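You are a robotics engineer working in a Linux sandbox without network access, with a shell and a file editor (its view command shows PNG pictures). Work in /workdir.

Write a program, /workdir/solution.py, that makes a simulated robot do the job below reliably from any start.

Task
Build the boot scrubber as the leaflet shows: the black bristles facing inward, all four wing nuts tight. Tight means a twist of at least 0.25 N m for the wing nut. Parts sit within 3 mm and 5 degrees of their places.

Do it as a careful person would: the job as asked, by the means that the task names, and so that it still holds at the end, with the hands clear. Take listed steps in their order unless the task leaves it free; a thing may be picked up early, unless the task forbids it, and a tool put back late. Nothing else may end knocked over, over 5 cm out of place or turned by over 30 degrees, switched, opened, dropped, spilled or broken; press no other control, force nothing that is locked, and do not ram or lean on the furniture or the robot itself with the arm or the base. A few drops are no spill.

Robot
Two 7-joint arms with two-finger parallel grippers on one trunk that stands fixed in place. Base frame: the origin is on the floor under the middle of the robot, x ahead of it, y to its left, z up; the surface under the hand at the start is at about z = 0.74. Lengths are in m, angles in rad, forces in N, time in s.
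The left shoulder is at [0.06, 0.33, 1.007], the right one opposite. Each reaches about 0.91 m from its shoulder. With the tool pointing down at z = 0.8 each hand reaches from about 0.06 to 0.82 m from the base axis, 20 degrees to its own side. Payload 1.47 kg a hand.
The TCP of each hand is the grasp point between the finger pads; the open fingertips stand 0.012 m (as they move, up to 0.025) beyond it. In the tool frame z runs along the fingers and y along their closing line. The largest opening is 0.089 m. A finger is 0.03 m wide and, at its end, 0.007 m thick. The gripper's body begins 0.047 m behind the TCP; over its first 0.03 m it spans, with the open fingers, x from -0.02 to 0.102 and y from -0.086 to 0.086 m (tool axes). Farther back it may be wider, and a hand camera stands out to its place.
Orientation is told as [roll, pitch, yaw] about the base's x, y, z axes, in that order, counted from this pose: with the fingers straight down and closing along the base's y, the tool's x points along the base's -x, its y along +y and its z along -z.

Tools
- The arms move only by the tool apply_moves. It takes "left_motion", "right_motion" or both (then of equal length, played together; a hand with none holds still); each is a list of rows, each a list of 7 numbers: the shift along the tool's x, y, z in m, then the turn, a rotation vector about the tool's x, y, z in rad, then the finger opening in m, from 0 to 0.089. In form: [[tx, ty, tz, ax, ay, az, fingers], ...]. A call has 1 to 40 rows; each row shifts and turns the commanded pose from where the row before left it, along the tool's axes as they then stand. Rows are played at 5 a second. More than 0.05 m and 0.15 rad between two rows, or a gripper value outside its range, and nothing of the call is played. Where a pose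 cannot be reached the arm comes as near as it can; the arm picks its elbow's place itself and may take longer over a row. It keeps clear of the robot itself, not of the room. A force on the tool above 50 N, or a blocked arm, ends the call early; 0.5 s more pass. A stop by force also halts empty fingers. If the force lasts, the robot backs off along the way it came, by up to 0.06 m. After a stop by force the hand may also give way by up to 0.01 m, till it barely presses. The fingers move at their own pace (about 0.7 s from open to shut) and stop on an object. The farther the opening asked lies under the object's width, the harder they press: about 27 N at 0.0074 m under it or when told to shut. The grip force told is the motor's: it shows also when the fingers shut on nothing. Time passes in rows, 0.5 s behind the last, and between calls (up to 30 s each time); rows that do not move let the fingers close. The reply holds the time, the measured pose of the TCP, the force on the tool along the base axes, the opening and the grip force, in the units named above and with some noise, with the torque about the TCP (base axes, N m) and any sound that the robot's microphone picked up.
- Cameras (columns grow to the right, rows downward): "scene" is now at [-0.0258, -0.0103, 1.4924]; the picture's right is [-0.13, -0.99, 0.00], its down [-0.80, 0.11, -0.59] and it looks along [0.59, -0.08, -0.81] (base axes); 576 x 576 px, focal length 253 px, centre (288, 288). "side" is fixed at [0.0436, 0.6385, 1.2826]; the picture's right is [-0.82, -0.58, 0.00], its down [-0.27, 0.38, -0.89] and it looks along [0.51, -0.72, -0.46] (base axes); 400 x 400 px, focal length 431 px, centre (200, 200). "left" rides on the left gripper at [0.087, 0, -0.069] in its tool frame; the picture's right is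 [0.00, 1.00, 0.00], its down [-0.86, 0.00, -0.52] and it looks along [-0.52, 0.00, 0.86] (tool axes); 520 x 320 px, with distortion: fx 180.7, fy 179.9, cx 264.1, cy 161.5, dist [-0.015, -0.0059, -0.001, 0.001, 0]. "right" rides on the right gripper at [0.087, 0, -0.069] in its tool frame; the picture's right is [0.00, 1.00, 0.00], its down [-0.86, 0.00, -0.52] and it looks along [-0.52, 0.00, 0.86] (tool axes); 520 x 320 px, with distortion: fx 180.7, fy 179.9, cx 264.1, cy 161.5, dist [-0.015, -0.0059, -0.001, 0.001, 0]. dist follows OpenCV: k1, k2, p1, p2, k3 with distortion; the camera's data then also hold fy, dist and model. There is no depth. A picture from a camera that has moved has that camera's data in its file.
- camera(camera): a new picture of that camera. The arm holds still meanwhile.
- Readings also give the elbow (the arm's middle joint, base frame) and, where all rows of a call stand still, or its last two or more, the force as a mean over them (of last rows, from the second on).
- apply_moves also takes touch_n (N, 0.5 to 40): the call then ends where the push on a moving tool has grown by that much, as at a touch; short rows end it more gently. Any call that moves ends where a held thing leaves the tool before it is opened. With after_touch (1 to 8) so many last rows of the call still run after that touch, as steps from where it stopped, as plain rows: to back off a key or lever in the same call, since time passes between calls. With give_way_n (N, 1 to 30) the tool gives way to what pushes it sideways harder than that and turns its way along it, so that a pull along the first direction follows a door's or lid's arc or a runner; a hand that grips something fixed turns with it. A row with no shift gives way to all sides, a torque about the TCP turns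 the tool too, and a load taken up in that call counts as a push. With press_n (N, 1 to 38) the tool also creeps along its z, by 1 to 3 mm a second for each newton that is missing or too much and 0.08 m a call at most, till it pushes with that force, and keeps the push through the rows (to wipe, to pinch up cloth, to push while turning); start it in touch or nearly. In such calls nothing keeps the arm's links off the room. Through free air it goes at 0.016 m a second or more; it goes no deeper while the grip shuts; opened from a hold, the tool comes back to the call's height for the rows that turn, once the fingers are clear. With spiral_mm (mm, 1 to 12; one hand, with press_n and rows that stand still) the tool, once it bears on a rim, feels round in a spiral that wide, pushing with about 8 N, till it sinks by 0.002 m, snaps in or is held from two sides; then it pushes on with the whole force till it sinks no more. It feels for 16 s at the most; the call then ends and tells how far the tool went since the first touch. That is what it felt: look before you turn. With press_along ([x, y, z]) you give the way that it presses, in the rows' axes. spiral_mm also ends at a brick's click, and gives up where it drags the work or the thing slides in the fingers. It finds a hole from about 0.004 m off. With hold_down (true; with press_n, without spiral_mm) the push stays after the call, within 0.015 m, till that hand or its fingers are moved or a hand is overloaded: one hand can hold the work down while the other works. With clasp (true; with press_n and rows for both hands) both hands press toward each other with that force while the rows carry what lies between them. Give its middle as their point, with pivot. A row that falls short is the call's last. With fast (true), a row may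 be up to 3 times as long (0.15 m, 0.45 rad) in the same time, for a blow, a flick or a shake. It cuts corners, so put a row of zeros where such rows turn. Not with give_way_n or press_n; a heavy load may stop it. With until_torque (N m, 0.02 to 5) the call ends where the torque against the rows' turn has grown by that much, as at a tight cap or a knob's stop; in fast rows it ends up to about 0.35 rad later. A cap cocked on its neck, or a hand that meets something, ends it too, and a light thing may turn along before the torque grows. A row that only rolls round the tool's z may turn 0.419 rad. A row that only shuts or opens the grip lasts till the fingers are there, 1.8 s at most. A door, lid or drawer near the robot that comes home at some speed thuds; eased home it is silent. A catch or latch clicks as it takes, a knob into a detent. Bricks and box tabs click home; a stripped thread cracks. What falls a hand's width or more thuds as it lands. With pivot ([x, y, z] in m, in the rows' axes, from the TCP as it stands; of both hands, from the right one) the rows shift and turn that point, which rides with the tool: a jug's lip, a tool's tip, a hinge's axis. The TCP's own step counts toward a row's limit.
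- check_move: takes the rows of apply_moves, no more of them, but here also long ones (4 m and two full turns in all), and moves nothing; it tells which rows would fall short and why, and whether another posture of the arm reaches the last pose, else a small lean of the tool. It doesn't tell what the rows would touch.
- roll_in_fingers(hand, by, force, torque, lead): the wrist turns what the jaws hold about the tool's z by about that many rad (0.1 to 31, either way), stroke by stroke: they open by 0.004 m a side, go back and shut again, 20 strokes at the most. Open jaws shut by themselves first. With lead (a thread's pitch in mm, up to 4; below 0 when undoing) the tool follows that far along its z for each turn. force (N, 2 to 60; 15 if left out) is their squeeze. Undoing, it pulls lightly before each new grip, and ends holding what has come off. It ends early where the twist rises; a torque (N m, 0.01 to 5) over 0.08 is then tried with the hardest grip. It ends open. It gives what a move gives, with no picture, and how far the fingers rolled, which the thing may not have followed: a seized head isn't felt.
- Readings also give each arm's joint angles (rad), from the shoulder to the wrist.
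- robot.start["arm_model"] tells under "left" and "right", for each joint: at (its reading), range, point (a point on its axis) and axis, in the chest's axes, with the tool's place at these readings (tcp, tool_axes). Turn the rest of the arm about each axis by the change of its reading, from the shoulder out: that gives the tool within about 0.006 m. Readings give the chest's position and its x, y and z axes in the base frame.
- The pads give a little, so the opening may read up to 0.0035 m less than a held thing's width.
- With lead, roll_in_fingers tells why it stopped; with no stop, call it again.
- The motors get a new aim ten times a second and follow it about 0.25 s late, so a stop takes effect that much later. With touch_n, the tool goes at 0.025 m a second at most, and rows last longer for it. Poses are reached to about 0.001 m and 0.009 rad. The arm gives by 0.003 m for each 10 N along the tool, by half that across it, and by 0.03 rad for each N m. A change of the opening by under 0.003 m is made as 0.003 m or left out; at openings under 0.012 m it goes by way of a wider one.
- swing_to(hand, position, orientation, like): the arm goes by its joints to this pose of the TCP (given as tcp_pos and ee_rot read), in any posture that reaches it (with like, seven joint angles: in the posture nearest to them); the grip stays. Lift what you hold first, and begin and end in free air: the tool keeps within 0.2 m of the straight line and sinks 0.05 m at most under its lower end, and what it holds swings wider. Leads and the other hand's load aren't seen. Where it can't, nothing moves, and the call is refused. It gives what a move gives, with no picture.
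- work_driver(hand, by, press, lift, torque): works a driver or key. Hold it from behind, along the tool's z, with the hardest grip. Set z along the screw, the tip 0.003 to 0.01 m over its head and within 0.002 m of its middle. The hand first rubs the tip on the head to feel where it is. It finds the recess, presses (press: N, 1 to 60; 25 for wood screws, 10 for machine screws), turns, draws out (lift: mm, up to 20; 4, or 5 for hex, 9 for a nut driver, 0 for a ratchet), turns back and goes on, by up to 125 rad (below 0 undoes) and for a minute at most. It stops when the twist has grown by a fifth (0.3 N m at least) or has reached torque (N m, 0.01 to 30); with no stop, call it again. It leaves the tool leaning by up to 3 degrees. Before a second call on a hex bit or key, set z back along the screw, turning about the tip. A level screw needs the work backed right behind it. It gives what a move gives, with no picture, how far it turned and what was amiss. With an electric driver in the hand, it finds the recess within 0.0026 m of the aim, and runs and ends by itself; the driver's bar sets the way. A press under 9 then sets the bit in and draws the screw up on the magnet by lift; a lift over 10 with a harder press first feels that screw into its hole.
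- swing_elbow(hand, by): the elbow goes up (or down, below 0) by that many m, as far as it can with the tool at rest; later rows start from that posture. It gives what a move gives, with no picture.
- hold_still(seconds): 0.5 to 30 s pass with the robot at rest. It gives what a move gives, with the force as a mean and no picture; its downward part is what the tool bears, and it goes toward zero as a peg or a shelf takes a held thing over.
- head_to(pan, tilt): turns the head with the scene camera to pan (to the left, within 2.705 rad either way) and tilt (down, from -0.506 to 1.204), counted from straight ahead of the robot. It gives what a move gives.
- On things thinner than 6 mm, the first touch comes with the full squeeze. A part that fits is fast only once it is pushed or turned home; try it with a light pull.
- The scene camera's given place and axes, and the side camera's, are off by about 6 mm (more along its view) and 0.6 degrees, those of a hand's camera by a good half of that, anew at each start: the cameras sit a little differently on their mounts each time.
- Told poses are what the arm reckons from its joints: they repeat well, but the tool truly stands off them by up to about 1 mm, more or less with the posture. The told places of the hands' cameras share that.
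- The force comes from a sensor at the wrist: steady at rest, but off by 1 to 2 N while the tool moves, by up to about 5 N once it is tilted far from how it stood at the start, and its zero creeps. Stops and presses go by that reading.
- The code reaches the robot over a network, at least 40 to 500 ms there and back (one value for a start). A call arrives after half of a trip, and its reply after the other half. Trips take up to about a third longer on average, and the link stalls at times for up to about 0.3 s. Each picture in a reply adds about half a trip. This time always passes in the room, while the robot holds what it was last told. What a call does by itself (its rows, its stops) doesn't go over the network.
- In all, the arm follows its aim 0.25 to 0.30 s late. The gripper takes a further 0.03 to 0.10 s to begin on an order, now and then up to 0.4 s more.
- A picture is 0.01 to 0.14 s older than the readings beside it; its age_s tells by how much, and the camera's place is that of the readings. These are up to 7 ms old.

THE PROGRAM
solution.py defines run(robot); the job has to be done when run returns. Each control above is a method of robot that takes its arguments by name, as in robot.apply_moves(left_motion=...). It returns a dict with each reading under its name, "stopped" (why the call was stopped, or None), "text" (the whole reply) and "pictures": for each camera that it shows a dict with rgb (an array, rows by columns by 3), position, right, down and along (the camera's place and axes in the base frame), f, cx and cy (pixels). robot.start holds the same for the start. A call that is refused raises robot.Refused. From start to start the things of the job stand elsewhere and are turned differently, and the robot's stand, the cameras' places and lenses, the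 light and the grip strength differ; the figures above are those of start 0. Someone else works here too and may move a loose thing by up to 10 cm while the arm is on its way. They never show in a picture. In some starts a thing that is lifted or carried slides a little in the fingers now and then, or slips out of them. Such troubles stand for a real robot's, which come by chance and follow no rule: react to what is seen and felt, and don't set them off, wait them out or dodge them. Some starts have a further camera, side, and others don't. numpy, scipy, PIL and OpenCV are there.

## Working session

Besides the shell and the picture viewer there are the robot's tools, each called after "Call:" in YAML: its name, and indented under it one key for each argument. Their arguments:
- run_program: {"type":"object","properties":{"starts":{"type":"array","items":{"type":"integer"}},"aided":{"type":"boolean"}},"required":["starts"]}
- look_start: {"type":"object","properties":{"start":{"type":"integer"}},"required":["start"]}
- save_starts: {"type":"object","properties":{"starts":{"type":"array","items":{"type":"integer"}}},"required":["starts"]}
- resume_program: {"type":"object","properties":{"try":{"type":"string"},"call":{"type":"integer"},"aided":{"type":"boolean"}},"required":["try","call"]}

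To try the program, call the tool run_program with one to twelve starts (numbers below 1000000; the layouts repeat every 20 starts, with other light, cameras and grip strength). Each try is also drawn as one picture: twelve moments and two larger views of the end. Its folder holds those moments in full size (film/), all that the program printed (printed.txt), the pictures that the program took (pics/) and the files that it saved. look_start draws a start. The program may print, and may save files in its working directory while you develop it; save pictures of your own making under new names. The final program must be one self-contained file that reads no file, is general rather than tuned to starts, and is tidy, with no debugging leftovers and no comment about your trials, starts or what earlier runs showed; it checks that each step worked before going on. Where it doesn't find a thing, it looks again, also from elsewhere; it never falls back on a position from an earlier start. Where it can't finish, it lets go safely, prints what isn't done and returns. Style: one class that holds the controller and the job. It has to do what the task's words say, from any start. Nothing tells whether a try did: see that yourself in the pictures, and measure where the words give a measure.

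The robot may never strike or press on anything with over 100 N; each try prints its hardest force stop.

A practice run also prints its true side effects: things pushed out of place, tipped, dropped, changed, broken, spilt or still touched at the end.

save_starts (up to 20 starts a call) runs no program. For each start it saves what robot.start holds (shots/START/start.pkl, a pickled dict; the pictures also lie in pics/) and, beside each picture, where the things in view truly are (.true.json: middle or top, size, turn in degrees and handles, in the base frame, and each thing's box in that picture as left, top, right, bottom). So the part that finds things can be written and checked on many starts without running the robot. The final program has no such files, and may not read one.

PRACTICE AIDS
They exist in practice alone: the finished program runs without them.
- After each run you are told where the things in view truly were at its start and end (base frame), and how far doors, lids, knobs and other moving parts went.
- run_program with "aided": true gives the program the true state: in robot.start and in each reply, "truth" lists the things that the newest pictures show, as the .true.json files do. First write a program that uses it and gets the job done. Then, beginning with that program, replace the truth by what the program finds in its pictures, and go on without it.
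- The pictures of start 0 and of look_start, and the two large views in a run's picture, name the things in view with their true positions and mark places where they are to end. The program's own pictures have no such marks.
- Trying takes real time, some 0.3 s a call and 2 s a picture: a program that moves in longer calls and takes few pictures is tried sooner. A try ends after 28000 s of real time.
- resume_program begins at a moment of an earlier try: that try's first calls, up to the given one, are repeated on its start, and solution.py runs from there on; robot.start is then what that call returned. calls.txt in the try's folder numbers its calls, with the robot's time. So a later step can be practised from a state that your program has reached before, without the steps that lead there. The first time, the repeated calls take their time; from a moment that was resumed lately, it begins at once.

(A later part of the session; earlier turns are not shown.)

```bash
cd /workdir/dev; ls; wc -l src/*; cat src/00_head.py src/10_shapes.py
```

```text
__pycache__
build.py
cal.pkl
cal0.py
cal0_left.npy
cal0_right.npy
cal1.npy
cal1.py
cal1l.npy
cam.py
col.pkl
col3.pkl
crop.py
data.py
devtail.py
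lf.py
lg.sh
mk.sh
mlib.py
mlib2.py
mont.py
ov1.py
ov2.py
ov3.py
pv.py
sol.py
src
src_v1
survey.py
t_cal.py
t_col.py
t_col2.py
t_col3.py
t_dim.py
t_em.py
t_fing.py
t_glob.py
t_glob2.py
t_loc.py
t_mask.py
t_ov.py
t_plan.py
t_reach.py
t_scene.py
t_z.py
tl.py
v1.py
v2.py
v3.py
v4.py
v5.py
x1.py
x2.py
xlib.py
  101 src/00_head.py
  143 src/10_shapes.py
  142 src/20_pictures.py
  200 src/30_search.py
  149 src/40_plan.py
  680 src/50_job.py
 1415 total
"""Builds the boot scrubber: sole brushes, mud bar, side brushes, then four wing nuts."""
import functools
import itertools
from types import SimpleNamespace as Record

import cv2
import numpy as np
from scipy import ndimage
from scipy.optimize import least_squares
from scipy.spatial import KDTree
from scipy.spatial.transform import Rotation

TABLE = 0.74                        # height of the bench top
SIDE = {"left": 1, "right": -1}
UP = np.array([0.0, 0.0, 1.0])
HAND_DOWN = np.diag([-1.0, 1.0, -1.0])

# How surfaces look. Bare steel is METAL where it mirrors the sky and MIRROR where it mirrors the bench.
BENCH, WOOD, FIBRE, BLACK, METAL, MIRROR, PLATE, ORANGE, PAPER, ROOM, UNSEEN = range(11)
# look, share; then against the bench: log brightness, spread; redness, its slope, spread; yellowness, spread
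TINTS = [
    (BENCH, 0.8, 0.0, 0.16, 1.0, -0.35, 0.07, 0.0, 0.011),
    (BENCH, 0.2, -0.6, 0.45, 1.2, -0.35, 0.18, 0.0, 0.022),
    (WOOD, 0.5, 0.48, 0.17, 0.97, -1.2, 0.19, 0.058, 0.021),
    (WOOD, 0.3, -0.4, 0.4, 1.76, -0.65, 0.2, 0.067, 0.02),
    (WOOD, 0.2, -1.2, 0.35, 2.45, -0.55, 0.3, 0.096, 0.05),
    (FIBRE, 1.0, -0.65, 0.4, 1.85, -0.75, 0.28, 0.125, 0.046),
    (BLACK, 0.8, -2.0, 0.45, 0.1, 0.0, 0.22, 0.0, 0.04),
    (BLACK, 0.2, -1.2, 0.5, 0.8, 0.0, 0.5, 0.0, 0.05),
    (METAL, 0.55, 0.5, 0.3, 0.08, -0.1, 0.17, 0.008, 0.015),
    (METAL, 0.45, -0.5, 0.5, 0.15, 0.0, 0.25, 0.04, 0.04),
    (MIRROR, 0.8, -0.65, 0.4, 1.1, -1.0, 0.4, 0.01, 0.027),
    (MIRROR, 0.2, -1.0, 0.5, 0.2, 0.0, 0.35, 0.06, 0.05),
    (PLATE, 0.85, -0.45, 0.35, -0.14, 0.0, 0.14, 0.092, 0.032),
    (PLATE, 0.15, -2.0, 0.5, 0.1, 0.0, 0.35, 0.09, 0.08),
    (ORANGE, 0.9, -0.05, 0.3, 1.42, -0.75, 0.18, 0.0, 0.018),
    (ORANGE, 0.1, -1.7, 0.35, 2.1, 0.0, 0.5, -0.1, 0.08),
    (PAPER, 0.6, 0.6, 0.25, 0.09, -0.1, 0.1, 0.02, 0.012),
    (PAPER, 0.4, -0.5, 0.6, 0.35, 0.1, 0.4, 0.035, 0.03),
]


# ---------------------------------------------------------------- poses

def spin(rotation_vector):
    if np.ndim(rotation_vector) == 1:
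        return cv2.Rodrigues(np.array(rotation_vector, float))[0]
    return Rotation.from_rotvec(rotation_vector).as_matrix()


def pose(point=(0, 0, 0), axes=np.eye(3)):
    result = np.eye(4)
    result[:3, :3], result[:3, 3] = axes, point
    return result


def flat(x, y, z, yaw=0.0):
    return pose((x, y, z), spin(UP * yaw))


def shifted(place, by):
    return pose(place[:3, 3] + by, place[:3, :3])


def nudged(place, change):
    """The pose shifted by change[:3] and turned by change[3:], both in its own axes."""
    return place @ pose(change[:3], spin(change[3:6]))


def carry(place, points):
    return points @ place[:3, :3].T + place[:3, 3]


def unit(vectors):
    return vectors / (np.linalg.norm(vectors, axis=-1, keepdims=True) + 1e-12)


def inverse(place):
    return pose(-place[:3, 3] @ place[:3, :3], place[:3, :3].T)


def tilt(place):
    return np.arccos(np.clip(place[2, 2], -1, 1))


def wrap(angle):
    return (angle + np.pi) % (2 * np.pi) - np.pi


def swing(start, end):
    """The smallest rotation vector that takes one direction to another."""
    normal = start[[1, 2, 0]] * end[[2, 0, 1]] - start[[2, 0, 1]] * end[[1, 2, 0]]
    return unit(normal) * np.arctan2(np.linalg.norm(normal), start @ end)


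def gap(a, b):
    """Distance and angle between two poses."""
    cosine = (np.trace(a[:3, :3].T @ b[:3, :3]) - 1) / 2
    return np.linalg.norm(a[:3, 3] - b[:3, 3]), np.arccos(np.clip(cosine, -1, 1))


# ---------------------------------------------------------------- shapes (drawn in mm)

def prism(outline, low, high, look, order=(0, 1, 2), crisp=True):
    """A convex solid: the outline swept from low to high, its axes then put in that order."""
    n = len(outline)
    corners = np.array([(*q, z) for z in (low, high) for q in outline])[:, order] / 1000
    faces = [list(range(n)), list(range(n, 2 * n))]
    faces += [[i, (i + 1) % n, (i + 1) % n + n, i + n] for i in range(n)]
    first = corners[[face[:3] for face in faces]]
    normals = unit(np.cross(first[:, 1] - first[:, 0], first[:, 2] - first[:, 1]))
    normals *= np.sign(((first[:, 0] - corners.mean(0)) * normals).sum(1))[:, None]
    edges = [edge for i in range(n) for edge in (
        (i, (i + 1) % n, 0, i + 2), (i + n, (i + 1) % n + n, 1, i + 2), (i, i + n, i + 2, (i - 1) % n + 2))]
    wire = np.vstack([np.linspace(corners[a], corners[b], 2 + int(np.linalg.norm(corners[a] - corners[b]) / 0.02))
                      for a, b, _, _ in edges])
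    return Record(corners=corners, faces=faces, edges=edges, wire=np.unique(wire, axis=0), normals=normals,
                  offsets=(normals * first[:, 0]).sum(1), look=look, crisp=crisp)


def block(x, y, z, look, crisp=True):
    return prism([(x[0], y[0]), (x[1], y[0]), (x[1], y[1]), (x[0], y[1])], *z, look, crisp=crisp)


def rod(x, y, radius, z, look, crisp=True, sides=16):
    angles = np.arange(sides) * 2 * np.pi / sides
    return prism(np.c_[x + radius * np.cos(angles), y + radius * np.sin(angles)], *z, look, crisp=crisp)


def depth_in(solid, points):
    return (solid.offsets - points @ solid.normals.T).min(-1)


def hidden(points, eye, solids):
    """Which of the points the solids hide from the eye."""
    sight = eye - points
    start = points + unit(sight) * 0.0006
    result = np.zeros(len(points), bool)
    for solid in solids:
        rate = sight @ solid.normals.T + 1e-12
        crossing = (solid.offsets - start @ solid.normals.T) / rate
        result |= np.where(rate < 0, crossing, 0).max(1) < np.where(rate > 0, crossing, 1).min(1)
    return result


def skin(solids, spacing):
    """Evenly spread surface points with their normals, areas and looks."""
    rows = []
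    for solid in solids:
        for face, normal in zip(solid.faces, solid.normals):
            ring = solid.corners[face]
            along = unit(ring[1] - ring[0])
            basis = np.array([along, np.cross(normal, along)])
            plane = (ring - ring[0]) @ basis.T
            size = np.ptp(plane, axis=0)
            counts = np.maximum(np.round(size / spacing), 1).astype(int)
            grid = plane.min(0) + (np.indices(counts).reshape(2, -1).T + 0.5) * size / counts
            points = ring[0] + grid @ basis
            keep = depth_in(solid, points) > -1e-6
            for other in solids:
                if other is not solid:
                    keep &= depth_in(other, points + normal * 0.0002) < 0
            rows += [(*q, *normal, np.prod(size / counts), solid.look) for q in points[keep]]
    rows = np.array(rows, np.float32)
    return Record(points=rows[:, :3], normals=rows[:, 3:6], areas=rows[:, 6], looks=rows[:, 7].astype(int))


def seams(solids, spacing):
    """Points along the crisp edges, with the edges' directions and their two faces' normals."""
    rows, creased = [], []
    for solid in (solid for solid in solids if solid.crisp):
        for a, b, one, two in solid.edges:
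            start, step = solid.corners[a], solid.corners[b] - solid.corners[a]
            length = np.linalg.norm(step)
            count = max(round(length / spacing), int(length > 0.001))
            rows += [(start + step * (i + 0.5) / count, unit(step), solid.normals[one], solid.normals[two])
                     for i in range(count)]
            creased += [solid.look != PLATE and solid.normals[one] @ solid.normals[two] < 0.3] * count
    points, tangents, one, two = np.array(rows).reshape(-1, 4, 3).transpose(1, 0, 2)
    return Record(points=points, tangents=tangents, faces=np.array([one, two]), creased=np.array(creased))


def shape(solids, spacing, seam_spacing=0.004, rolls=(0,)):
    """A thing's model. rolls are the angles about its x, in degrees, at which it can lie on the bench."""
    corners = np.vstack([solid.corners for solid in solids])
    return Record(solids=solids, corners=corners, middle=(corners.min(0) + corners.max(0)) / 2,
                  size=np.ptp(corners, axis=0), skin=skin(solids, spacing), seams=seams(solids, seam_spacing),
                  cloud=np.vstack([corners, skin(solids, max(spacing / 3, 0.005)).points]), sights=None,
                  hull=[block(*zip(corners.min(0) * 1000, corners.max(0) * 1000), BLACK)],
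                  attitudes=spin(np.outer(np.radians(rolls), (1, 0, 0))))


def make_shapes():
    """The things on the bench. Each has x along its length and stands on z = 0."""
    both = (-1, 1)
    frame = [block((-124.8, 99.6), (-134.5, 134.5), (3, 11.3), PLATE), block((-99, 75), (-110, 110), (0, 3), PLATE, False)]
    for a, b in itertools.product(both, both):
        frame += [rod(74 * a, 31 * b, 3, (11, 32), METAL, sides=8),
                  rod(65 * a, 105 * b, 9.7, (11, 51), PLATE, sides=12),
                  rod(65 * a, 105 * b, 3.5, (51, 108), METAL, sides=8),
                  block(sorted((-110 + 4 * a, -110 + 11 * a)), sorted((59 * b, 79 * b)), (11, 39), PLATE)]
    frame += [block((-114, -106), sorted((72 * b, 79 * b)), (11, 39), PLATE, False) for b in both]
    sole = [block((-90, 90), (-25, 25), (0, 18), WOOD), block((-57, 57), (-22, 22), (18, 42), FIBRE, False)]
    sole += [rod(74 * a, 0, 4.35, (-0.05, 18.05), BLACK) for a in both]
    side = [block((-90, 90), (-14, 14), (0, 40), WOOD), block((-45, 45), (14, 42), (3, 37), BLACK, False)]
    side += [rod(65 * a, 0, 4.35, (-0.05, 40.05), BLACK) for a in both]
    wing = np.array([(6, 10), (11, 18.5), (14, 20.5), (18, 21), (20.5, 15), (17, 8), (9, 3)])
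    nut = [rod(0, 0, 9, (0, 10), METAL), rod(0, 0, 4, (-0.05, 10.05), BLACK, sides=12)]
    nut += [prism(wing * (a, 1), -2, 2, METAL, (0, 2, 1)) for a in both]
    board = [block((-115, 115), (-25, 25), (0, 8), ORANGE)]
    board += [rod(x, 0, 3, (8, 17), ORANGE, False, 6) for x in (-90, -30, 30, 90)]
    rest = [block((-50, 50), sorted((4 * a, 25 * a)), (0, 16), ORANGE) for a in both]
    leaflet = [prism([(0, 0), (135, 265), (137, 264), (2, 0)], -210, 210, PAPER, (2, 0, 1))]
    return {"frame": shape(frame, 0.02), "sole brush": shape(sole, 0.011, rolls=(0, 90, 180)),
            "side brush": shape(side, 0.011, rolls=(0, 90, -90)),
            "mud bar": shape([block((-70, 70), (-3, 3), (0, 45), METAL)], 0.008, rolls=(0, 90)),
            "wing nut": shape(nut, 0.0028, 0.002, rolls=(0, 90, 123)), "peg board": shape(board, 0.013),
            "rest": shape(rest, 0.011), "leaflet": shape(leaflet, 0.03, 0.01)}


SHAPES = make_shapes()


def fingertip(width):
    """How far the fingers reach beyond the TCP at that opening."""
    return np.sqrt(0.055 ** 2 - (0.035465 - (0.0889 - width) / 2) ** 2) - 0.030039


def finger_solids(width):
    tip, inner = fingertip(width) * 1000, width * 500
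    outlines = [[(0, 0), (7, 0), (7, -17), (0, -17)], [(0, -17), (11, -17), (11, -42), (0, -42)],
                [(0, -42), (14, -40), (42, -74), (42, -95), (3, -95)]]
    return [prism((np.array(outline) + (inner, tip)) * (side, 1), -half, half, BLACK, (2, 0, 1))
            for outline, half in zip(outlines, (14, 15, 16)) for side in (-1, 1)]


@functools.lru_cache(None)
def hand_solids(millimetres):
    """The fingers at that opening, then the palm, the camera, the gripper's body and the wrist, in the tool's axes."""
    return finger_solids(millimetres / 1000) + [
        block((-22, 22), (-54, 54), (-80, -46), BLACK), block((60, 110), (-27, 27), (-115, -53), BLACK),
        block((-44, 70), (-56, 56), (-190, -80), BLACK), block((-64, 64), (-64, 64), (-310, -190), BLACK)]
```

```bash
cd /workdir/dev; cat src/40_plan.py
```

```text
# ---------------------------------------------------------------- planning

BOTH_WAYS = (0, np.pi)
FLIP = pose(axes=HAND_DOWN)
TOPS = {"frame": 0.012, "peg board": 0.008, "rest": 0.004}      # where other things can stand on these
THREAD = 0.008                      # how far a nut runs down its stud, from the first turn to the side brush
SPANNER, CLEAR = 0.022, 0.052       # openings at which the fingers push a nut's wings round, and pass them by
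TIGHT = 0.45                        # the twist that a nut is pulled to, in N m
# Per kind, in the order of the leaflet. seats: the poses in the frame's axes by which each place can be taken.
# entry: how far above its seat a part first meets the frame; home: from where on it is guided and may be let go.
# anchor: the point to hold it by; offsets: other places along it. tips: how far the fingertips stay above its foot.
# spare, slack: the extra opening to take it and to let it go. axes: those of its own that the fingers can close
# along, the one for mounting first. landings: tilts in degrees from which it falls upright, or a step nearer to that.
PARTS = {
    "sole brush": Record(
        seats=[[flat(0, y, 0.012, yaw) for yaw in BOTH_WAYS] for y in (-0.031, 0.031)], entry=0.020, home=0.011,
        anchor=(0, 0, 0.014), offsets=(0, 0.02, -0.02, 0.04, -0.04), tips=(0.021, 0.003), spare=0.024, slack=0.008,
        axes=(1, 2), landings=(0, 25, 45, 90, 125)),
    "mud bar": Record(
        seats=[[flat(-0.110, 0, 0.012, yaw + np.pi / 2) for yaw in BOTH_WAYS]], entry=0.027, home=0.019,
        anchor=(0, 0, 0.0225), offsets=(0, 0.018, -0.018, 0.036, -0.036), tips=(0.017, 0.026), spare=0.026,
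        slack=0.008, axes=(1, 2), landings=()),
    "side brush": Record(
        seats=[[flat(0, -0.105, 0.052)], [flat(0, 0.105, 0.052, np.pi)]], entry=0.056, home=0.028,
        anchor=(0, 0.01, 0.02), offsets=(0, 0.02, -0.02, 0.068, -0.068), tips=(0.006, 0.016, 0.028), spare=0.026,
        slack=0.014, axes=(1, 2), landings=(0, 15, 30)),
    "wing nut": Record(
        seats=[[flat(x, y, 0.092 + THREAD, yaw) for yaw in np.arange(12) * np.pi / 6]
               for x in (-0.065, 0.065) for y in (-0.105, 0.105)], entry=0.008, home=0.004,
        anchor=(0, 0, 0.015), offsets=(0,), tips=(0.004, 0.007, 0.010), spare=0.014, slack=0.013,
        axes=(0, 1), landings=(0, 15, 30, 90)),
}


def middle_of(thing):
    return carry(thing.place, SHAPES[thing.kind].middle)


def right_way_up(kind, place):
    """The mud bar and the side brush are the same upside down."""
    if kind in ("mud bar", "side brush") and place[2, 2] < 0:
        return place @ pose((0, 0, SHAPES[kind].size[2]), np.diag([-1.0, 1.0, -1.0]))
    return place


def arm_terms(hand, tool):
    """The wrist's place as seen from the shoulder, the tool's lean and yaw, and the twist of the last joint."""
    wrist = carry(tool, -0.247 * UP) - (0.06, 0.33 * SIDE[hand], 1.007)
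    heading, lean = np.arctan2(wrist[1], wrist[0]), swing(-UP, tool[:3, 2])
    ahead = spin(-lean) @ -tool[:3, 0]
    twist = (SIDE[hand] * (np.arctan2(ahead[1], ahead[0]) - heading) + 0.15) % (2 * np.pi) - 0.15
    return Record(radius=np.hypot(*wrist[:2]), limit=np.sqrt(max(0.642 ** 2 - wrist[2] ** 2, 0)) + 0.076,
                  outward=unit(wrist * (1, 1, 0)), lean=lean, twist=twist, yaw=heading + SIDE[hand] * twist)


def upright_tool(hand, point, twist):
    """The tool pointing down at a point, with that twist of the last joint."""
    yaw = np.arctan2(point[1] - 0.33 * SIDE[hand], point[0] - 0.06) + SIDE[hand] * twist
    return pose(point, spin(UP * yaw) @ HAND_DOWN)


def strain(hand, tool):
    """How awkward a pose is for the arm; infinite where it is out of reach or would straighten the wrist."""
    arm = arm_terms(hand, tool)
    if not (0.24 < arm.radius < arm.limit and 0.1 < arm.twist < 5.9 and arm.outward[0] > 0.2
            and tool[:3, 2] @ arm.outward < 0.3 + 2 * max(arm.radius - 0.5, 0)):
        return np.inf
    return (40 * max(arm.radius - arm.limit + 0.025, 0) + 3 * max(abs(arm.twist - 3) - 2.5, 0)
            + 2 * np.linalg.norm(arm.lean) + 3 * max(-SIDE[hand] * tool[1, 3], 0))


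def within_reach(hand, tool):
    arm = arm_terms(hand, tool)
    return shifted(tool, arm.outward * (np.clip(arm.radius, 0.25, arm.limit + 0.003) - arm.radius))


def route(hand, start, goal, step=0.045, turn=0.14):
    """Poses from start to goal that set off and arrive gently and keep the last joint within its range."""
    one, two = arm_terms(hand, start), arm_terms(hand, goal)
    angle = abs(two.yaw - one.yaw) + np.linalg.norm(two.lean - one.lean)
    count = int(np.pi / 2 * max(gap(start, goal)[0] / step, angle / turn)) + 1
    return [pose(start[:3, 3] * (1 - s) + goal[:3, 3] * s,
                 spin(one.lean * (1 - s) + two.lean * s) @ spin(UP * (one.yaw * (1 - s) + two.yaw * s)) @ HAND_DOWN)
            for s in (1 - np.cos(np.pi * np.arange(1, count + 1) / count)) / 2]


def rows_through(start, poses, width):
    steps = [inverse(a) @ b for a, b in zip([start, *poses], poses)]
    return [[*map(float, step[:3, 3]), *map(float, Rotation.from_matrix(step[:3, :3]).as_rotvec()),
             float(np.clip(width, 0, 0.089))] for step in steps]


def cloud_of(things):
    return np.vstack([carry(thing.place, SHAPES[thing.kind].cloud) for thing in things]).astype(np.float32)


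def room_for(solids, place, cloud, floor=True):
    """How far the solids, put at that place, keep from the cloud's points and the bench; 0.03 at most."""
    local = carry(inverse(place).astype(np.float32), cloud)
    room = 0.03
    for solid in solids:
        low, high = solid.corners.min(0) - room, solid.corners.max(0) + room
        near = local[(local[:, 2] > low[2]) & (local[:, 2] < high[2])]
        near = near[np.all((near > low) & (near < high), 1)]
        room = min(room, -depth_in(solid, near).max(initial=-1))
        if floor:
            room = min(room, carry(place, solid.corners)[:, 2].min() - TABLE)
    return room


def crowding(tool, width, cloud):
    """The cost of having the hand at a pose: none with room to spare, infinite where it would run into something."""
    solids = hand_solids(round(width * 1000))
    fingers, body = room_for(solids[:4], tool, cloud, False), room_for(solids[4:], tool, cloud)
    if fingers < -0.002 or body < 0.001:
        return np.inf
    return 400 * max(0.005 - fingers, 0) + 150 * max(0.015 - body, 0)


def grasps(thing):
    """The ways to take a thing: the tool's pose, the thing's pose in the shut hand, its width there, and a cost."""
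    part, place = PARTS[thing.kind], thing.place
    cloud = carry(place, SHAPES[thing.kind].cloud)
    for axis, flip, lean, offset in itertools.product(part.axes, (1, -1), (0, 0.2, -0.2, 0.4, -0.4), part.offsets):
        closing = place[:3, axis] * flip
        if abs(closing[2]) > 0.72:
            continue
        approach = spin(closing * lean) @ unit(closing * closing[2] - UP)
        base = pose(carry(place, np.add(part.anchor, (offset, 0, 0))),
                    np.c_[np.cross(closing, approach), closing, approach])
        local = carry(inverse(base), cloud)
        window = local[abs(local[:, 0]) < 0.015]
        foot = carry(base, window)[:, 2].min()
        for rank, tips in enumerate(part.tips):
            tips = np.clip(base[2, 3] - foot - 0.005, 0.001, tips) if tilt(place) > 0.5 and not rank else tips
            depth = (base[2, 3] - foot - tips - 0.012 * abs(base[2, 0])) / -approach[2]
            pinched = window[window[:, 2] < depth - 0.002, 1]
            width = np.ptp(pinched) if len(pinched) > 3 else 0
            if not 0.003 < width < 0.075 or axis == 0 and depth < 0.003:
                continue
            shut = nudged(base, np.array([0, (pinched.min() + pinched.max()) / 2, depth - fingertip(width), 0, 0, 0]))
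            tip = pose((0, 0, fingertip(width)))
            for askew, spare in itertools.product((0, 0.18, -0.18), (part.spare, part.spare / 2)):
                yield Record(tool=shut @ tip @ pose(axes=spin((askew, 0, 0))) @ pose((0, 0, -0.006 * bool(askew)))
                             @ inverse(tip), hold=inverse(shut) @ place, width=width, axis=axis, low=tips < 0.002,
                             opening=min(width + spare, 0.089), offset=offset,
                             cost=45 * abs(offset) + 0.7 * rank + abs(lean) + 8 * abs(askew) + 0.6 * (spare < part.spare))
```

```bash
cd /workdir/dev; sed -n 1,420p src/50_job.py
```

```text
# ---------------------------------------------------------------- the controller and the job

class Scrubber:
    def __init__(self, robot):
        self.robot = robot
        self.readings = dict(robot.start)
        self.rng = np.random.default_rng(0)
        self.corrections = {name: np.zeros(6) for name in ("scene", "left", "right")}
        self.bench = self.frame = None
        self.things = []                # everything believed to be on the bench; seat is set once a part is mounted
        self.frame_sure = False
        self.parked = set()

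    # ------------------------------------------------------------ moving

    def call(self, control, **arguments):
        reply = getattr(self.robot, control)(**arguments)
        self.readings.update(reply)
        return reply

    def tool(self, hand):
        axes = Rotation.from_euler("xyz", self.readings[hand + "_ee_rot"]).as_matrix() @ HAND_DOWN
        return pose(self.readings[hand + "_tcp_pos"], axes)

    def width(self, hand):
        return self.readings[hand + "_width"]

    def play(self, hand, rows, **options):
        """Plays the rows; gives the reason if they were cut short."""
        self.parked.discard(hand)
        for first in range(0, len(rows), 40):
            stopped = self.call("apply_moves", **{hand + "_motion": rows[first:first + 40]}, **options)["stopped"]
            if stopped:
                return stopped
        return None

    def follow(self, hand, poses, opening, **options):
        return self.play(hand, rows_through(self.tool(hand), [*poses, poses[-1]], opening), **options)

    def glide(self, hand, goal, opening, step=0.02, **options):
        return self.follow(hand, route(hand, self.tool(hand), goal, step, 0.1), opening, **options)

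    def settle(self, hand, goal, opening):
        """Works off what is left between the tool and the goal."""
        for _ in range(3):
            distance, angle = gap(self.tool(hand), goal)
            if distance < 0.0003 and angle < 0.003 or self.glide(hand, goal, opening):
                return

    def fingers(self, hand, opening):
        self.play(hand, [[0, 0, 0, 0, 0, 0, float(np.clip(opening, 0, 0.089))]])

    def can_follow(self, hand, goals):
        """Whether the arm can pass through these poses."""
        poses = [self.tool(hand)]
        for goal in goals:
            *way, last = route(hand, poses[-1], goal, 0.35, 1.2)
            poses += [*(within_reach(hand, point) for point in way), last]
        rows = rows_through(poses[0], poses[1:], self.width(hand))
        try:
            return "short" not in self.robot.check_move(**{hand + "_motion": rows})["text"]
        except self.robot.Refused:
            return False

    def cloud(self, without=None):
        return cloud_of([thing for thing in self.things if thing is not without])

    def travel(self, hand, goal, opening, held=None):
        """Goes up, across and down to the goal, high enough to clear everything with the hand and what it holds."""
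        start, cloud = self.tool(hand), self.cloud(held) if self.things else np.zeros((0, 3))
        solids = hand_solids(round(1000 * (self.width(hand) if held else max(opening, self.width(hand)))))

        def room(tool):
            loads = [shifted(tool @ held.hold, -UP * sag) for sag in (0, 0.02)] if held else []
            return min(room_for(solids, tool, cloud[::2]), 1, *(room_for(SHAPES[held.kind].hull, q, cloud) for q in loads))

        for height in np.arange(min(start[2, 3], goal[2, 3]), 1.16, 0.012):
            over = [within_reach(hand, shifted(end, UP * max(height - end[2, 3], 0))) for end in (start, goal)]
            if all(room(within_reach(hand, tool)) > 0.016 for tool in [over[0], *route(hand, *over, 0.04, 0.4)]):
                break
        poses = [start]
        for corner in (*over, goal):
            if max(gap(poses[-1], corner)) > 0.0005:
                *way, last = route(hand, poses[-1], corner, 0.035 if held else 0.045, 0.13)
                poses += [*(within_reach(hand, tool) for tool in way), last]
        return self.follow(hand, poses[1:] or [goal], opening)

    def park(self, hand):
        if hand not in self.parked:
            self.travel(hand, upright_tool(hand, (0.24, 0.48 * SIDE[hand], 1.05), 0.9), 0.06)
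            self.parked.add(hand)

    def take_turn(self, hand):
        self.park("left" if hand == "right" else "right")

    # ------------------------------------------------------------ seeing

    def look(self, camera):
        view = make_view(camera, self.robot.camera(camera=camera)["pictures"][camera], self.corrections[camera])
        if camera in SIDE:
            mask_hand(view, self.tool(camera), self.width(camera))
        return view

    def look_at_bench(self, tilt_down=0.95):
        for hand in sorted(SIDE, key=lambda hand: -SIDE[hand] * self.tool(hand)[1, 3]):
            self.park(hand)
        self.call("head_to", pan=0.0, tilt=tilt_down)
        return self.look("scene")

    def look_from(self, hand, point, twist=None):
        """A picture with the hand as near above the point as reach and room allow."""
        now, cloud = arm_terms(hand, self.tool(hand)).twist, self.cloud()
        twists = sorted(np.arange(0.4, 5.7, 0.4), key=lambda t: abs(t - (now if twist is None else twist)))
        for rise, twist in itertools.product(np.arange(0, 0.25, 0.03), twists[:5]):
            tool = within_reach(hand, upright_tool(hand, point + UP * rise, twist))
            if room_for(hand_solids(70), tool, cloud) > 0.02:
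                break
        self.take_turn(hand)
        self.travel(hand, tool, 0.07)
        return self.look(hand)

    def look_round(self, hand, point, height, count=2):
        """Pictures of a point from several sides."""
        now = arm_terms(hand, self.tool(hand)).twist
        far = within_reach(hand, upright_tool(hand, point + UP * height, now))
        first = 0.6 if np.linalg.norm(far[:2, 3] - point[:2]) > 0.03 else np.clip(now, 0.6, 5.4)
        views = []
        for k in range(count):
            twist = first + (1.4 if first < 3 else -1.4) * k
            aside = upright_tool(hand, point, twist)[:3, 1] * 0.03 * (-1) ** k
            views.append(self.look_from(hand, point + aside + UP * height, twist))
        return views

    def floors_near(self, point, others, loose):
        """Heights at which something near that point could rest."""
        tops = [thing.place[2, 3] + TOPS[thing.kind] for thing in others if thing.kind in TOPS
                and np.linalg.norm(cloud_of([thing])[:, :2] - point[:2], axis=1).min() < 0.05]
        if loose and others:
            cloud = cloud_of(others)
            near = cloud[(np.linalg.norm(cloud[:, :2] - point[:2], axis=1) < 0.09) & (cloud[:, 2] < TABLE + 0.11), 2]
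            tops += [*self.rng.choice(near, 6)] if len(near) else []
        return np.array([TABLE] * max(len(tops), 1) + tops)

    def add_thing(self, kind, place):
        self.things.append(Record(kind=kind, place=right_way_up(kind, place), seat=None, hold=None))
        return self.things[-1]

    def loose(self, kind):
        return [thing for thing in self.things if thing.kind == kind and thing.seat is None]

    def forget(self, things):
        self.things = [thing for thing in self.things if not any(thing is other for other in things)]

    def spot(self, views, kinds, loose=False):
        """Notes where things of these kinds seem to be, the most convincing first."""
        kinds = list(kinds)
        while kinds:
            finds = {kind: locate(views, kind, np.array([0.55, 0, TABLE + 0.02]), 0.9, self.bench, self.things,
                                  self.rng, [TABLE + 0.004 * (kind == "mud bar")], loose) for kind in dict.fromkeys(kinds)}
            finds = {kind: find for kind, find in finds.items() if find and find.quality > 0.5}
            if not finds:
                return
            kind = max(finds, key=lambda kind: finds[kind].quality)
            self.add_thing(kind, finds[kind].place)
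            kinds.remove(kind)

    def measure_frame(self, hand, known):
        """Measures the frame from several sides, and with it how the hand's camera sits on its mount."""
        middle = middle_of(self.frame) * (1, 1, 0)
        stops = [(0.5, -0.09, 0.06, 0.93), (1.8, -0.02, -0.09, 0.98), (3.1, 0.0, 0.0, 0.91), (4.4, -0.08, -0.03, 0.91),
                 (5.6, -0.03, 0.09, 0.99)]
        views = [self.look_from(hand, middle + (x, y * SIDE[hand], z), twist) for twist, x, y, z in stops]
        guesses, spread = [self.frame.place], [0.002, 0.002, 0.0004, 0.001, 0.001, 0.005]
        if not known:
            others = [thing for thing in self.things if thing is not self.frame and thing.seat is None]
            find = locate(views, "frame", middle + UP * TABLE, 0.25, self.bench, others, self.rng, [TABLE])
            if not find:
                return False
            guesses, spread = [find.place, find.place @ flat(-0.0252, 0, 0, np.pi)], [0.01, 0.01, *spread[2:5], 0.05]
        fits = [fit_edges(views, SHAPES["frame"], guess, spread, (12, 8, 5, 3, 2, 1.5), self.loose_brushes(),
                          (self.corrections[hand], [0.004, 0.004, 0.006, 0.008, 0.008, 0.008])) for guess in guesses]
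        place, support, correction = max(fits, key=lambda fit: fit[1])
        if support < 0.6:
            return False
        self.move_frame(place)
        self.corrections[hand], self.frame_sure = correction, True
        return True

    def loose_brushes(self):
        return [thing for thing in self.things if "brush" in thing.kind]

    def move_frame(self, place):
        for thing in self.things:
            if thing.seat is not None:
                thing.place = place @ inverse(self.frame.place) @ thing.place
        self.frame.place = place

    def survey(self):
        """Finds the bench and all that is on it, and sets the three cameras right by the frame."""
        for tilt_down in (0.95, 0.85, 1.05):
            view = self.look_at_bench(tilt_down)
            self.bench, self.things = find_bench(view), []
            if not self.bench:
                continue
            self.spot([view], ["leaflet"])
            self.spot([view], ["frame"])
            self.frame = next(iter(self.loose("frame")), None)
            if self.frame and self.measure_frame("left", False) and self.measure_frame("right", True):
                break
        else:
            raise RuntimeError("the frame was not found")
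        view = self.look_at_bench(tilt_down)
        self.corrections["scene"] = fit_edges([view], SHAPES["frame"], self.frame.place, np.zeros(6), (12, 8, 5, 3, 1.5),
                                              mount=(np.zeros(6), [0.006, 0.006, 0.012, 0.012, 0.012, 0.012]))[2]
        self.bench, self.things = find_bench(view) or self.bench, [self.frame]
        for kinds in (["leaflet"], ["sole brush", "side brush"] * 2, ["peg board"], ["rest"]):
            self.spot([view], kinds)
        for rest in self.loose("rest"):
            self.add_thing("mud bar", shifted(rest.place, UP * 0.004))
        self.spot([view], ["wing nut"] * 4)

    def recognise(self, views, kind, near, radius, guesses):
        """The pose of the thing of that kind that the close views show near a point, if there is one."""
        model, others = SHAPES[kind], [thing for thing in self.things if thing.kind != kind or thing.seat is not None]
        screens, step = [thing for thing in others if thing.kind != "leaflet"], model.size[0] / 40 + 0.002

        def fitted(guess, loose):
            spread = [step, step, 0.002 + 0.003 * loose, 0.15 * loose, 0.15 * loose, 0.1]
            place, support, _ = fit_edges(views, model, guess, spread, (7, 4, 2.5, 1.5), screens)
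            return Record(kind=kind, place=place, support=support, merit=support - 0.07 * loose)

        fits, tried = [fitted(guess, tilt(guess) > 0.02) for guess in guesses], []
        fits = [fit for fit in fits if fit.support > 0.6]
        for _ in range(3):
            finds = [(locate(views, kind, near, radius, self.bench, others + tried, self.rng,
                             self.floors_near(near, others, loose), loose), loose) for loose in (False, True)]
            fresh = [fitted(find.place, loose) for find, loose in finds if find and find.quality > 0.4]
            best = max(fits + fresh, key=lambda fit: fit.merit, default=None)
            if best and best.support > 0.5:
                slid = [fitted(best.place @ pose((x, 0, 0)), tilt(best.place) > 0.02) for x in (-1.5 * step, 1.5 * step)]
                return right_way_up(kind, max([best, *slid], key=lambda fit: fit.merit + 0.02 * (fit is best)).place)
            if not fresh:
                break
            tried.append(max(fresh, key=lambda fit: fit.merit))
        return None

    def nearer_hand(self, point):
        return min(SIDE, key=lambda hand: np.hypot(point[0] - 0.06, point[1] - 0.33 * SIDE[hand]))

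    def inspect(self, thing, hand=None):
        """Looks closely where the thing should be, and round it. Tells whether it is there, and notes how it lies."""
        hand = hand or self.nearer_hand(middle_of(thing))
        if self.look_for(thing, hand, 0.05):
            return True
        return self.look_for(thing, hand, 0.16) and self.look_for(thing, self.nearer_hand(middle_of(thing)), 0.04)

    def look_for(self, thing, hand, radius):
        point, length = middle_of(thing), SHAPES[thing.kind].size[0]
        views = self.look_round(hand, point, 0.02 + 0.6 * radius + 0.35 * length)
        guesses = [thing.place]
        if np.linalg.norm(point - middle_of(self.frame)) < 0.17:
            self.frame_sure = self.track_frame(views)
            seats = [self.frame.place @ local for seat in self.free_seats(thing.kind) for local in PARTS[thing.kind].seats[seat]]
            guesses += [seat for seat in seats if gap(seat, thing.place)[0] < 0.04 and gap(seat, thing.place)[1] < 0.5]
        place = self.recognise(views, thing.kind, point, radius + length / 3, guesses)
        if place is not None:
            thing.place = place
            self.forget([other for other in self.loose(thing.kind) if other is not thing
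                         and np.linalg.norm(middle_of(other) - middle_of(thing)) < 0.02])
        return place is not None

    def overviews(self):
        """Ever more thorough looks over the whole bench."""
        yield [self.look_at_bench()]
        for hand in SIDE:
            for x, y in itertools.product((0.35, 0.58), (0.05, 0.28, 0.5)):
                yield self.look_round(hand, np.array([x, y * SIDE[hand], TABLE]), 0.24)

    def find(self, kind, latest, hand):
        """A loose part of that kind, seen from close by: the one that was handled last, if it is still about."""
        if latest:
            if self.inspect(latest, hand):
                return latest
            self.forget([latest])
        overviews = self.overviews()
        while True:
            while self.loose(kind):
                plans = [(self.plan_mounting(thing, False), thing) for thing in self.loose(kind)]
                plan, thing = min(plans, key=lambda pair: pair[0].cost if pair[0] else np.inf)
                if self.inspect(thing, plan and plan.hand):
                    return thing
                self.forget([thing])
            views = next(overviews, None)
            if not views:
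                raise RuntimeError(f"no loose {kind} was found")
            self.spot(views, [kind] * (len(self.free_seats(kind)) + 1), loose=True)

    def track(self, thing, view, reach=7):
        """Follows small shifts of a lying thing in a new picture. Tells whether it is still there."""
        level = np.abs(thing.place[2, :3])
        spread = np.r_[0.003 * (1 - level) + 0.0003, 0.05 * level + 0.003]
        screens = [other for other in self.things if other is not thing and other.kind not in ("leaflet", "wing nut")]
        place, support, _ = fit_edges([view], SHAPES[thing.kind], thing.place, spread, (reach, 3, 1.5), screens)
        if support < 0.5 or gap(place, thing.place)[0] > 0.008:
            return False
        thing.place = place
        return True

    def measure_hold(self, hand, thing, view):
        """Measures how the thing sits in the fingers, where it may have slid or swung. Tells whether it is seen there."""
        if abs(self.width(hand) - thing.width) > 0.004:
            return False
        tool, model = self.tool(hand), SHAPES[thing.kind]
        held, closing = tool @ thing.hold, np.abs(thing.hold[1, :3])
        pinch = tool @ pose((0, 0, fingertip(thing.width) - 0.008))

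        def merit(fit):
            return fit[1] - 3 * gap(fit[0], held)[0]

        steady = np.r_[0.0002 + 0.003 * np.abs(held[2, :3]), np.full(3, 0.002)]
        fits = [fit_edges([view], model, shifted(held, -UP * sag), steady, (8, 4, 2.5, 1.5))[:2]
                for sag in (0, 0.006, 0.012, 0.019, -0.005)]
        if max(fits, key=merit)[1] < 0.75:
            free = np.r_[0.003 - 0.0027 * closing, 0.004 + 0.04 * closing]
            for shift, sag, swung in itertools.product((0, 0.008, -0.008, 0.02, -0.02), (0, 0.009, 0.02),
                                                       (0, 0.1, -0.1, 0.25, -0.25)):
                guess = pinch @ pose((shift, 0, sag), spin((0, swung, 0))) @ inverse(pinch) @ held
                place, support, _ = fit_edges([view], model, guess, free, (10, 5, 2.5, 1.5))
                fits.append((place, support - 0.15))
        place, support = max(fits, key=merit)
        if support < 0.45:
            return False
        thing.place, thing.hold = place, inverse(tool) @ place
        return True

    def track_frame(self, views):
        """Follows small shifts of the frame in new pictures. Tells whether it is still there."""
        screens, best = [thing for thing in self.things if thing.kind in PARTS], (None, 0)
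        for x, y, yaw in sorted(itertools.product((0, 0.008, -0.008), (0, 0.008, -0.008), (0, 0.05, -0.05)), key=np.count_nonzero):
            fit = fit_edges(views, SHAPES["frame"], self.frame.place @ flat(x, y, 0, yaw), [0.002, 0.002, 0, 0, 0, 0.006],
                            (6, 3, 1.5), screens)
            best = max(best, fit, key=lambda fit: fit[1])
            if best[1] > 0.68:
                break
        if best[1] > 0.5:
            self.move_frame(best[0])
        return best[1] > 0.5

    # ------------------------------------------------------------ choosing grasps

    def free_seats(self, kind):
        taken = [thing.seat for thing in self.things if thing.kind == kind]
        return [seat for seat in range(len(PARTS[kind].seats)) if seat not in taken]

    def cheapest(self, thing, follow_up, check):
        """The cheapest grasp together with what follow_up makes of it: a record with cost and poses, or None."""
        cloud, sequels, plans = self.cloud(thing), {}, []
        cloud = cloud[np.linalg.norm(cloud - middle_of(thing), axis=1) < 0.35]
        options = [(grasp.cost + strain(hand, grasp.tool), hand, grasp) for grasp in grasps(thing) for hand in SIDE]
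        for cost, hand, grasp in sorted(options, key=lambda option: option[0]):
            if cost >= min([plan.cost for plan in plans], default=np.inf):
                break
            key = hand, grasp.hold.tobytes()
            if sequels.get(key, True) is None:
                continue
            cost += crowding(grasp.tool, grasp.opening, cloud)
            if cost < np.inf and key not in sequels:
                sequels[key] = follow_up(hand, grasp)
            if cost < np.inf and sequels[key]:
                plan = Record(**{**vars(sequels[key]), "cost": cost + sequels[key].cost}, hand=hand, grasp=grasp)
                if plan.cost < min([other.cost for other in plans], default=np.inf) and (
                        not check or self.can_follow(hand, [grasp.tool, *plan.poses])):
                    plans.append(plan)
        return plans[-1] if plans else None

    def plan_mounting(self, thing, check=True):
        """How to take the thing and put it straight on a free seat, if that can be done."""
        part, cloud = PARTS[thing.kind], self.cloud(thing)

        def seating(hand, grasp):
            if grasp.axis != part.axes[0] or tilt(FLIP @ grasp.hold) > 0.55:
                return None
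            options = []
            for seat in self.free_seats(thing.kind):
                if thing.kind == "wing nut" and not self.stroke_range(hand, seat, cloud):
                    continue
                for local in part.seats[seat]:
                    tool = self.frame.place @ local @ inverse(grasp.hold)
                    over = shifted(tool, UP * (part.entry + 0.004))
                    cost = max(strain(hand, tool), strain(hand, over)) + 2 * gap(tool, grasp.tool)[0]
                    cost += 0.1 * abs(arm_terms(hand, tool).twist - arm_terms(hand, grasp.tool).twist)
                    options.append(Record(cost=cost, seat=seat, local=local, poses=[over, tool]))
            best = None
            for option in sorted(options, key=lambda option: option.cost):
                if option.cost >= (best.cost if best else np.inf):
                    break
                option.cost += crowding(option.poses[1], grasp.width + part.slack, cloud) / 2
                best = option if option.cost < (best.cost if best else np.inf) else best
            return best

        return self.cheapest(thing, seating, check)

    def free_spots(self, thing):
        """Points of the bench with room all round, the nearest first."""
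        cloud = self.cloud(thing)
        spots = np.array(list(itertools.product(np.arange(0.25, 0.72, 0.025), np.arange(-0.6, 0.6, 0.025), [TABLE])))
        room = KDTree(cloud[cloud[:, 2] < TABLE + 0.1, :2]).query(spots[:, :2])[0]
        room = np.minimum(room, inside_bench(self.bench, spots)) - SHAPES[thing.kind].size[0] / 2
        costs = 3 * np.linalg.norm(spots - middle_of(thing), axis=1) + 60 * np.maximum(0.045 - room, 0)
        return [(costs[k], spots[k]) for k in np.argsort(costs) if room[k] > 0.012]

    def plan_relay(self, thing):
        """How to set the thing down so that it stands upright, or nearer to that, and within reach of a free seat."""
        part, cloud, model = PARTS[thing.kind], self.cloud(thing), SHAPES[thing.kind]
        spots, now = self.free_spots(thing), np.degrees(tilt(thing.place))
        if now < 8:
            hands = [hand for hand in SIDE if self.serves(hand, thing.kind, cloud)]
            spots = [(cost, spot) for cost, spot in spots if np.linalg.norm(spot - middle_of(thing)) > 0.05 and any(
                strain(hand, upright_tool(hand, spot + UP * 0.1, 3)) < 0.5 for hand in hands)]
```

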